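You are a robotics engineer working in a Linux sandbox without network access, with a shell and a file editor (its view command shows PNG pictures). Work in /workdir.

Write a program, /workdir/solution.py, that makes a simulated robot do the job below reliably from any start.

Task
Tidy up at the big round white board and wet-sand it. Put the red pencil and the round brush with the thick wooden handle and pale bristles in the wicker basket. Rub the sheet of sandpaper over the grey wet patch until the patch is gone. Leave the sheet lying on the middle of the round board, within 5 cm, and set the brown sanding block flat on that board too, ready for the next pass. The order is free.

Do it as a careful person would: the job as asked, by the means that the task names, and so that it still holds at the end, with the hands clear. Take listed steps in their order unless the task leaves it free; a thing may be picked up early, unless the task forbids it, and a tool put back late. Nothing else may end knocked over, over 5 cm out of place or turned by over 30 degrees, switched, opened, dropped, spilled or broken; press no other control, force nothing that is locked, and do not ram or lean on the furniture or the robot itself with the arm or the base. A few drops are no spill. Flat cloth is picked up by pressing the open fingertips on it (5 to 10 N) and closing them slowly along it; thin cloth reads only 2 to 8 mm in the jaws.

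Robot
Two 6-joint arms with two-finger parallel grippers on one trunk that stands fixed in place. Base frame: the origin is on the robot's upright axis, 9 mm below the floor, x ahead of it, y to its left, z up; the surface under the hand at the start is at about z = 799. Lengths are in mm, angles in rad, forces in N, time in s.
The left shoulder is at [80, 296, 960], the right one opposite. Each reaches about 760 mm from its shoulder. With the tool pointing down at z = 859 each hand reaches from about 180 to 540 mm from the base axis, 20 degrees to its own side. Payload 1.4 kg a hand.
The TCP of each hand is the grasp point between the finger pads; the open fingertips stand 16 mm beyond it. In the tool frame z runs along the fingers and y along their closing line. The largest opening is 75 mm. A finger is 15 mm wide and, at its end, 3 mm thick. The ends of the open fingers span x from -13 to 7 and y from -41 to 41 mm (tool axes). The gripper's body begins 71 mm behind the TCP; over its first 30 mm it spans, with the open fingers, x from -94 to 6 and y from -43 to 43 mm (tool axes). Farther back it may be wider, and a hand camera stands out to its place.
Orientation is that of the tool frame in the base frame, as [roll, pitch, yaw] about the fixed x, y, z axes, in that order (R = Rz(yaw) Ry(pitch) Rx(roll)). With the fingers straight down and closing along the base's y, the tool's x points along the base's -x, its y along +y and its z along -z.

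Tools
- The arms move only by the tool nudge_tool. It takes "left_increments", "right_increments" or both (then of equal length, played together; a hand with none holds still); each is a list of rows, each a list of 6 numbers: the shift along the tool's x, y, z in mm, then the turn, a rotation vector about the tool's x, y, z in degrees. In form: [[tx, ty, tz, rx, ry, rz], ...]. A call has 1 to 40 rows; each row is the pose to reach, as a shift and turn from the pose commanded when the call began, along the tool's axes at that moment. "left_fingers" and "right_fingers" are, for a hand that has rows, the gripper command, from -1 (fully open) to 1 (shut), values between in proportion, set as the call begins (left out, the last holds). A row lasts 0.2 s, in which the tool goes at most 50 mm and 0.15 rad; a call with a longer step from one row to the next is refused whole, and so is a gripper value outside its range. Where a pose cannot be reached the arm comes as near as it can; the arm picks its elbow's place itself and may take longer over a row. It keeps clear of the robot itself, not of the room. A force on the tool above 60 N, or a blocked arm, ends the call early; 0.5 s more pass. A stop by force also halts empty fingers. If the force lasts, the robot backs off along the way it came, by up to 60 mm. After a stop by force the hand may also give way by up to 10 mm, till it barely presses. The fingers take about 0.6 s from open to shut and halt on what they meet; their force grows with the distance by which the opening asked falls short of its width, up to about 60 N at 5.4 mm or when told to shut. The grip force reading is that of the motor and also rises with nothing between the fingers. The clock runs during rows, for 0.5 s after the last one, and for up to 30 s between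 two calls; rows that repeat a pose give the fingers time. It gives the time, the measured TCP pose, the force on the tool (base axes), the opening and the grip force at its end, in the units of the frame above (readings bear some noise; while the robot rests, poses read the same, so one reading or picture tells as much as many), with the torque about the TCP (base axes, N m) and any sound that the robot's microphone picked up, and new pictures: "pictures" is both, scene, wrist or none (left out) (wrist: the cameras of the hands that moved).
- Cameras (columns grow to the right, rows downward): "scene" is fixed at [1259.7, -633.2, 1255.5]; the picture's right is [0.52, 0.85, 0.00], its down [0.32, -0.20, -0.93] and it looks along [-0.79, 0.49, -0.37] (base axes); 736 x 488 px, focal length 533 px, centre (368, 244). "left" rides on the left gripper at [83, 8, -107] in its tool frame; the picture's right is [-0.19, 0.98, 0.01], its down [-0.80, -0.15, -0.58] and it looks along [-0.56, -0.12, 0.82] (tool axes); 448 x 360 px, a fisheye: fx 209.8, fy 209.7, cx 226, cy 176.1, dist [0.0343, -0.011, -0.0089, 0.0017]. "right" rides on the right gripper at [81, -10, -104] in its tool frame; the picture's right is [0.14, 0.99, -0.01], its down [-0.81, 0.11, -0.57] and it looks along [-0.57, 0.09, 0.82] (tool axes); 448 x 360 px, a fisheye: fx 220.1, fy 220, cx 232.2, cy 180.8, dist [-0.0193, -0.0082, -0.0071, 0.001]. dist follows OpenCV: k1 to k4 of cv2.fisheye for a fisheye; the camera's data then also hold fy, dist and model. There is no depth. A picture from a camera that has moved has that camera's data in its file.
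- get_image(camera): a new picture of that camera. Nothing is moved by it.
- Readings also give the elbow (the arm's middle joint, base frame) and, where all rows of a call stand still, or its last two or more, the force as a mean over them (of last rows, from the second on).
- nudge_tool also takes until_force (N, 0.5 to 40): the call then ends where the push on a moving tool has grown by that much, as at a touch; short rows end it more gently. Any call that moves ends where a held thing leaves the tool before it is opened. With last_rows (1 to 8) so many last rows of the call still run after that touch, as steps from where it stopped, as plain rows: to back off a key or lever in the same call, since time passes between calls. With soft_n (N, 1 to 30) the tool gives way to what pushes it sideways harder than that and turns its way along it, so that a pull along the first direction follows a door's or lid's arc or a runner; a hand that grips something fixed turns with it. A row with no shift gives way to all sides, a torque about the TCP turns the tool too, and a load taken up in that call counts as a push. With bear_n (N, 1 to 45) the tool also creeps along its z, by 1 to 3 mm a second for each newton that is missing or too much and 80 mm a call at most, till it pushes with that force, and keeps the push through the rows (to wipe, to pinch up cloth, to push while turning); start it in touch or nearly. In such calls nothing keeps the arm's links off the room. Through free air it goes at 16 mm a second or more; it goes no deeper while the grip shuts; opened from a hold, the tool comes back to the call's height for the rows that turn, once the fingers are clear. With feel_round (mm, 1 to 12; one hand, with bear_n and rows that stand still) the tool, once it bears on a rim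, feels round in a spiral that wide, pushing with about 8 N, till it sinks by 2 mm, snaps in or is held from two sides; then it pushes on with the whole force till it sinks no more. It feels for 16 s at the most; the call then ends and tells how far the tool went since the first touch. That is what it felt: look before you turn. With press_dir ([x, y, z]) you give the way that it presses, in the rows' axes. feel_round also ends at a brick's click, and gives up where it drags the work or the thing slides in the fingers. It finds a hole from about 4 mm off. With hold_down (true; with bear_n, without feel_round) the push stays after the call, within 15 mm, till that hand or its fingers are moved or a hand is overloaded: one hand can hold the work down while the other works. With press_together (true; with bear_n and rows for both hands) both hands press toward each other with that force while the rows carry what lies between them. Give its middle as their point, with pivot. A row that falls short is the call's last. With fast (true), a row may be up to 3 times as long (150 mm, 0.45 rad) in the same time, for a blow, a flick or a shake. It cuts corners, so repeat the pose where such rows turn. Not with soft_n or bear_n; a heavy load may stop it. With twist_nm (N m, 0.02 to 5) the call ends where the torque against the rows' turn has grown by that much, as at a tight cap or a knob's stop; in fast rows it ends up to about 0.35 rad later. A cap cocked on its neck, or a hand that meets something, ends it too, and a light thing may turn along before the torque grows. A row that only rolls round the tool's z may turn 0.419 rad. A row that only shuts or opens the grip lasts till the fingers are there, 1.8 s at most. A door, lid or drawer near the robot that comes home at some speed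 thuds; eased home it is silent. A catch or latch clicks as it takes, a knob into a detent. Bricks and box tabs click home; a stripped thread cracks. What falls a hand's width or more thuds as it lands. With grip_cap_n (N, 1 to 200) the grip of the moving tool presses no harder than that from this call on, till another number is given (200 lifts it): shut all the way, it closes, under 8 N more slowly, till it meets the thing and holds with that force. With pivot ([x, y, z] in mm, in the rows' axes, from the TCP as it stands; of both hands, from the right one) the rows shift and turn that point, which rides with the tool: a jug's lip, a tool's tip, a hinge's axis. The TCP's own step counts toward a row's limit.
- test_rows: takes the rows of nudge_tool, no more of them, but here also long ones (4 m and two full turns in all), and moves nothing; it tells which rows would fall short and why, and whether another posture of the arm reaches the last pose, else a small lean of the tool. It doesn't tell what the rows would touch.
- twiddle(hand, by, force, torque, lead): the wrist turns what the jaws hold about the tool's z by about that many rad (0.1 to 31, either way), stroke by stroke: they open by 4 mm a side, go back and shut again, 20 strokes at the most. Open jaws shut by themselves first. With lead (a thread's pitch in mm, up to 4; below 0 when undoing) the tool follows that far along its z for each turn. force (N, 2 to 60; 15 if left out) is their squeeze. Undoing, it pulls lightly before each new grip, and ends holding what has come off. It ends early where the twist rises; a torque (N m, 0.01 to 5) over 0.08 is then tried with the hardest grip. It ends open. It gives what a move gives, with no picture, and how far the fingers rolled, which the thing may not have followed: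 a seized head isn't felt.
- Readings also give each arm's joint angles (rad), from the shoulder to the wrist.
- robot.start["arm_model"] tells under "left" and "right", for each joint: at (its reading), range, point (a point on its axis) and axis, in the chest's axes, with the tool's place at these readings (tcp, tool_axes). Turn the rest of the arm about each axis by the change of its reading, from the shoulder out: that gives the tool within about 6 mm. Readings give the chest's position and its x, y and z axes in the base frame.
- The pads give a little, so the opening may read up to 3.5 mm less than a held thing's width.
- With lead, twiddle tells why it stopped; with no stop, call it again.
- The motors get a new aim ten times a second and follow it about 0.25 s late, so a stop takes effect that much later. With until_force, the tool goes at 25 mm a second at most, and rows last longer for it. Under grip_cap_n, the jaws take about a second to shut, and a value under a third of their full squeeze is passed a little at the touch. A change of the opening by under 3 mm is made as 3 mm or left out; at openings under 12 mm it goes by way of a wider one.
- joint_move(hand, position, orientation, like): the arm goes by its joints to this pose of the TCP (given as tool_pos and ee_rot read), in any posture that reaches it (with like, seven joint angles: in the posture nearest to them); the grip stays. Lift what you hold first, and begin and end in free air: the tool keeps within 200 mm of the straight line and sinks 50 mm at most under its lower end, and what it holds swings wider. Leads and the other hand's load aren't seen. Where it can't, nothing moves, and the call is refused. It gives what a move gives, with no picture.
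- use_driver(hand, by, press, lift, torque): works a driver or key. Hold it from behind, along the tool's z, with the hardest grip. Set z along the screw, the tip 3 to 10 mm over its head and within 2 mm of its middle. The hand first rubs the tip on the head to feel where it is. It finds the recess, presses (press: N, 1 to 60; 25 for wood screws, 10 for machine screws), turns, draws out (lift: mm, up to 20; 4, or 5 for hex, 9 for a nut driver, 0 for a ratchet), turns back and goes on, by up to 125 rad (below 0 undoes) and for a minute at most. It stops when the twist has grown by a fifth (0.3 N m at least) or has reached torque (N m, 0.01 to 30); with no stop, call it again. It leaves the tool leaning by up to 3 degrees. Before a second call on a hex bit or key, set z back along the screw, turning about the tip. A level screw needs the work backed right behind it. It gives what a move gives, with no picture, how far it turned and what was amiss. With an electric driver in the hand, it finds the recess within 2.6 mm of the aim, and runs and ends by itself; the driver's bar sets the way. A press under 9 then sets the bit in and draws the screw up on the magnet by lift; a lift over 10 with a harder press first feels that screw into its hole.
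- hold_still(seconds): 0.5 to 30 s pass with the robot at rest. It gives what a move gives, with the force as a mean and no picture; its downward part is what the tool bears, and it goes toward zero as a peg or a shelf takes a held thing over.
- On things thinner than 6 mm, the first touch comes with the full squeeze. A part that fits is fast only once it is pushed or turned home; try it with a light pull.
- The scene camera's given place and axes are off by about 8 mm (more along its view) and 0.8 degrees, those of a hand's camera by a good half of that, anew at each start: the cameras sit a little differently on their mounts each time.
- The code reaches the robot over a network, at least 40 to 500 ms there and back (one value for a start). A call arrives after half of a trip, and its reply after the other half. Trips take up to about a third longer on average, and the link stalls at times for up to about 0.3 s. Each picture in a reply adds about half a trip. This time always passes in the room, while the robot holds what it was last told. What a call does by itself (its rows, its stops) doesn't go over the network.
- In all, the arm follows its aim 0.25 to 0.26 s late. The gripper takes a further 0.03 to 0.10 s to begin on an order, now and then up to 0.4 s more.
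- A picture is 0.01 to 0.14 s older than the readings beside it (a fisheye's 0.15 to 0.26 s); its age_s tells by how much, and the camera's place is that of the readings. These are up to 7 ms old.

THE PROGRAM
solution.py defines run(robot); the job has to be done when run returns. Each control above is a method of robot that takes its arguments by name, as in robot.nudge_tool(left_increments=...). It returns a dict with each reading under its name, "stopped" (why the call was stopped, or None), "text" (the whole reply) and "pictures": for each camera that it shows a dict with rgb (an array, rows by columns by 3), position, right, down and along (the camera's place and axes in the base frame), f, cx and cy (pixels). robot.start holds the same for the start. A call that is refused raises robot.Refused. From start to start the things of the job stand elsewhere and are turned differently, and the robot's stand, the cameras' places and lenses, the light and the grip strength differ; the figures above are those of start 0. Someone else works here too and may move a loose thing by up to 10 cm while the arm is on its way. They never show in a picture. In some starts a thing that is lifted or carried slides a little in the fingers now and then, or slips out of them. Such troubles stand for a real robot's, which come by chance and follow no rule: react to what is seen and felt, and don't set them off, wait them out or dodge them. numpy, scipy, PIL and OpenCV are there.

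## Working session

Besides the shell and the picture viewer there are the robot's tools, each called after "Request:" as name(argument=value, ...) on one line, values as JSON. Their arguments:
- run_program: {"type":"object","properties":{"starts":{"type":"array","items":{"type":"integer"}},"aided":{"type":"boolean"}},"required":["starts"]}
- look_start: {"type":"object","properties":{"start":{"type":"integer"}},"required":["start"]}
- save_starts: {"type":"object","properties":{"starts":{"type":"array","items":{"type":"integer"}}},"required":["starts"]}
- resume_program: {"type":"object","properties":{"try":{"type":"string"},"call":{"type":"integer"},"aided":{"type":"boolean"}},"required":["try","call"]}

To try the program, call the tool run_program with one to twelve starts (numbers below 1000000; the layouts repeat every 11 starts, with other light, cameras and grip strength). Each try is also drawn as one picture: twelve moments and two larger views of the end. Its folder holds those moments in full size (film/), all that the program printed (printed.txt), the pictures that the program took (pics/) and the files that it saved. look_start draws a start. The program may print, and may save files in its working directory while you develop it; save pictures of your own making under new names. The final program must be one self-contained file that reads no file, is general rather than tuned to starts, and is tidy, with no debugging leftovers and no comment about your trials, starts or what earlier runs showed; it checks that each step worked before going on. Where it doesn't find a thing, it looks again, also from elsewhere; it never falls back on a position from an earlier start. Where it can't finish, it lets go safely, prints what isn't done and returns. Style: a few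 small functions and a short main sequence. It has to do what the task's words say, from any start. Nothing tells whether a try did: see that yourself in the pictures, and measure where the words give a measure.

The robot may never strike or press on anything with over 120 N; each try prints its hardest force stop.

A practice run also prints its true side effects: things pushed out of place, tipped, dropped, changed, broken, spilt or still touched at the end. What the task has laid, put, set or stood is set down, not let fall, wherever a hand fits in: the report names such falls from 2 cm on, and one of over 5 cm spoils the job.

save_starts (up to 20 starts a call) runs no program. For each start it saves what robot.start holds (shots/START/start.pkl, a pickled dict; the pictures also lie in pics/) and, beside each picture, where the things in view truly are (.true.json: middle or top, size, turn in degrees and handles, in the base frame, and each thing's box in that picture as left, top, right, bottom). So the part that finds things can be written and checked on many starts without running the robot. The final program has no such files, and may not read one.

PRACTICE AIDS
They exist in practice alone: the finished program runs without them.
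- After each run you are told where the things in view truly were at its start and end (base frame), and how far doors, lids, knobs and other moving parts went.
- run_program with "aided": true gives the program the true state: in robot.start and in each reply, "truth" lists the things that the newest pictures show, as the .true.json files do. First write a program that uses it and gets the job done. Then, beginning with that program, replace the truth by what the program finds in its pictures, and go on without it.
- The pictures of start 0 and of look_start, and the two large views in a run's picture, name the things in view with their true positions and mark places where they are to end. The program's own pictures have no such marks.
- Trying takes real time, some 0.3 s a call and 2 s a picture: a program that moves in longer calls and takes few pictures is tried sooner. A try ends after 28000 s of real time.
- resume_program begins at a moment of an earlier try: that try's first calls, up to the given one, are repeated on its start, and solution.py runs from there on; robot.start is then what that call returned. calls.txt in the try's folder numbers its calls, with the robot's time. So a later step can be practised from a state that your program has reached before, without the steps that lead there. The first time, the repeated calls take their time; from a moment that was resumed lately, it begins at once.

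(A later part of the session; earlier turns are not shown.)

View /workdir/my/a.png

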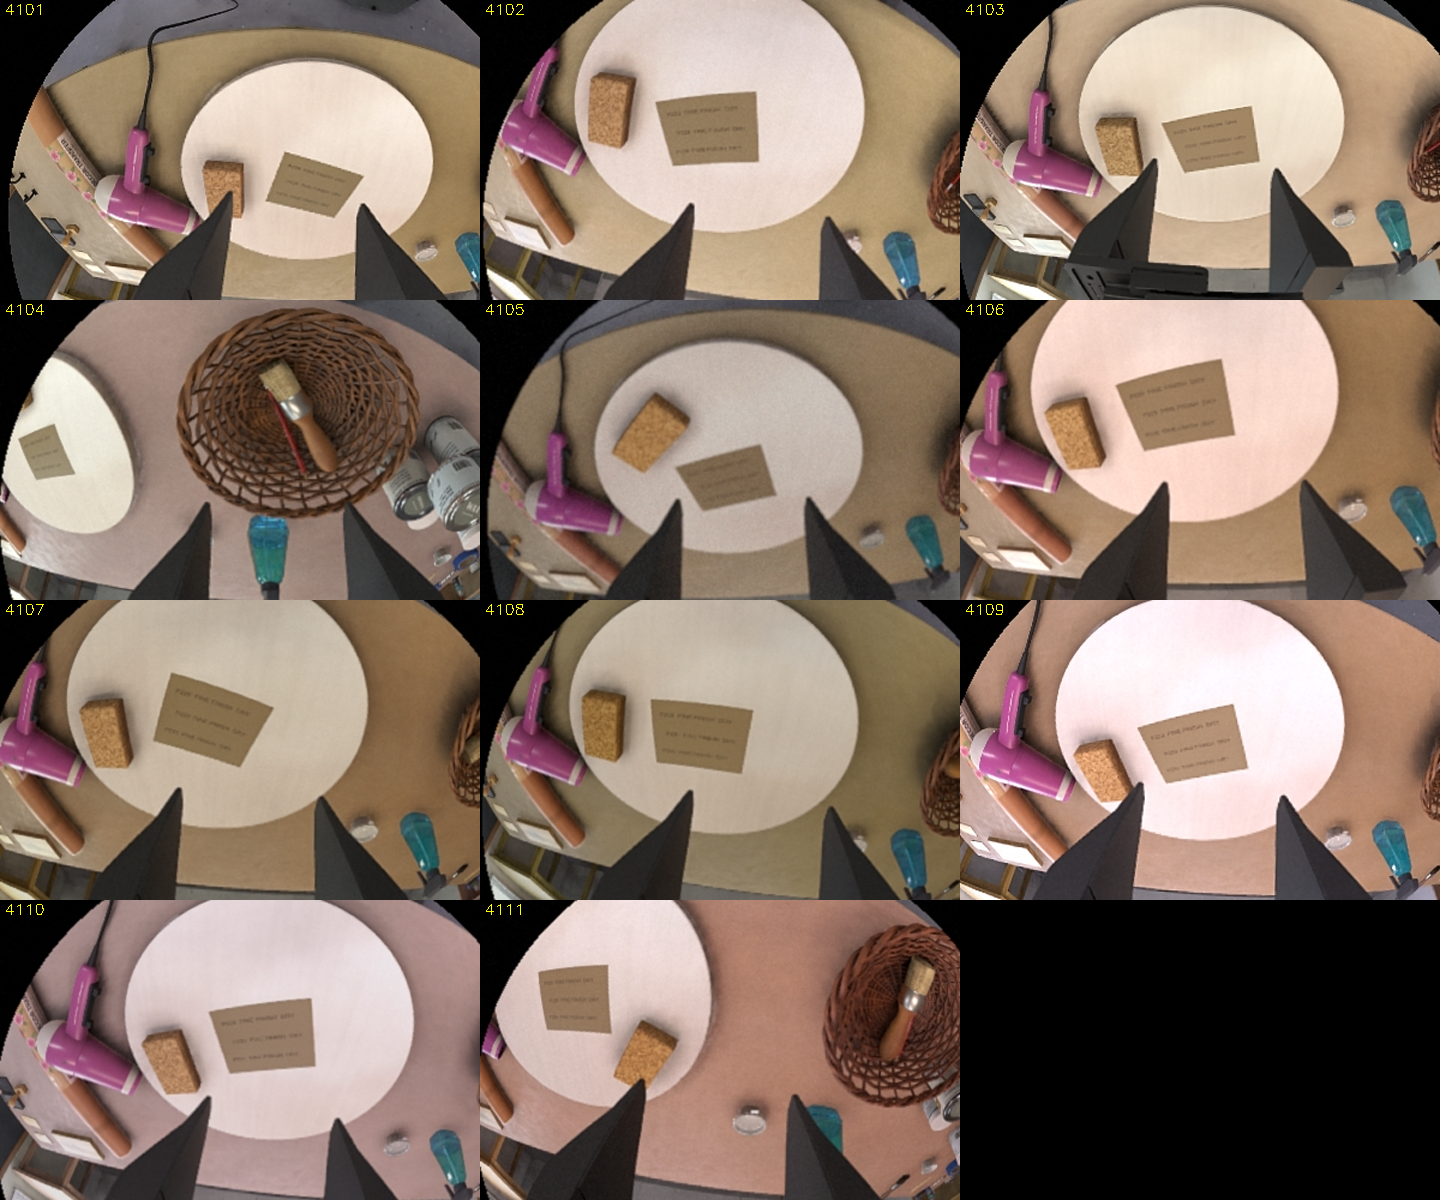

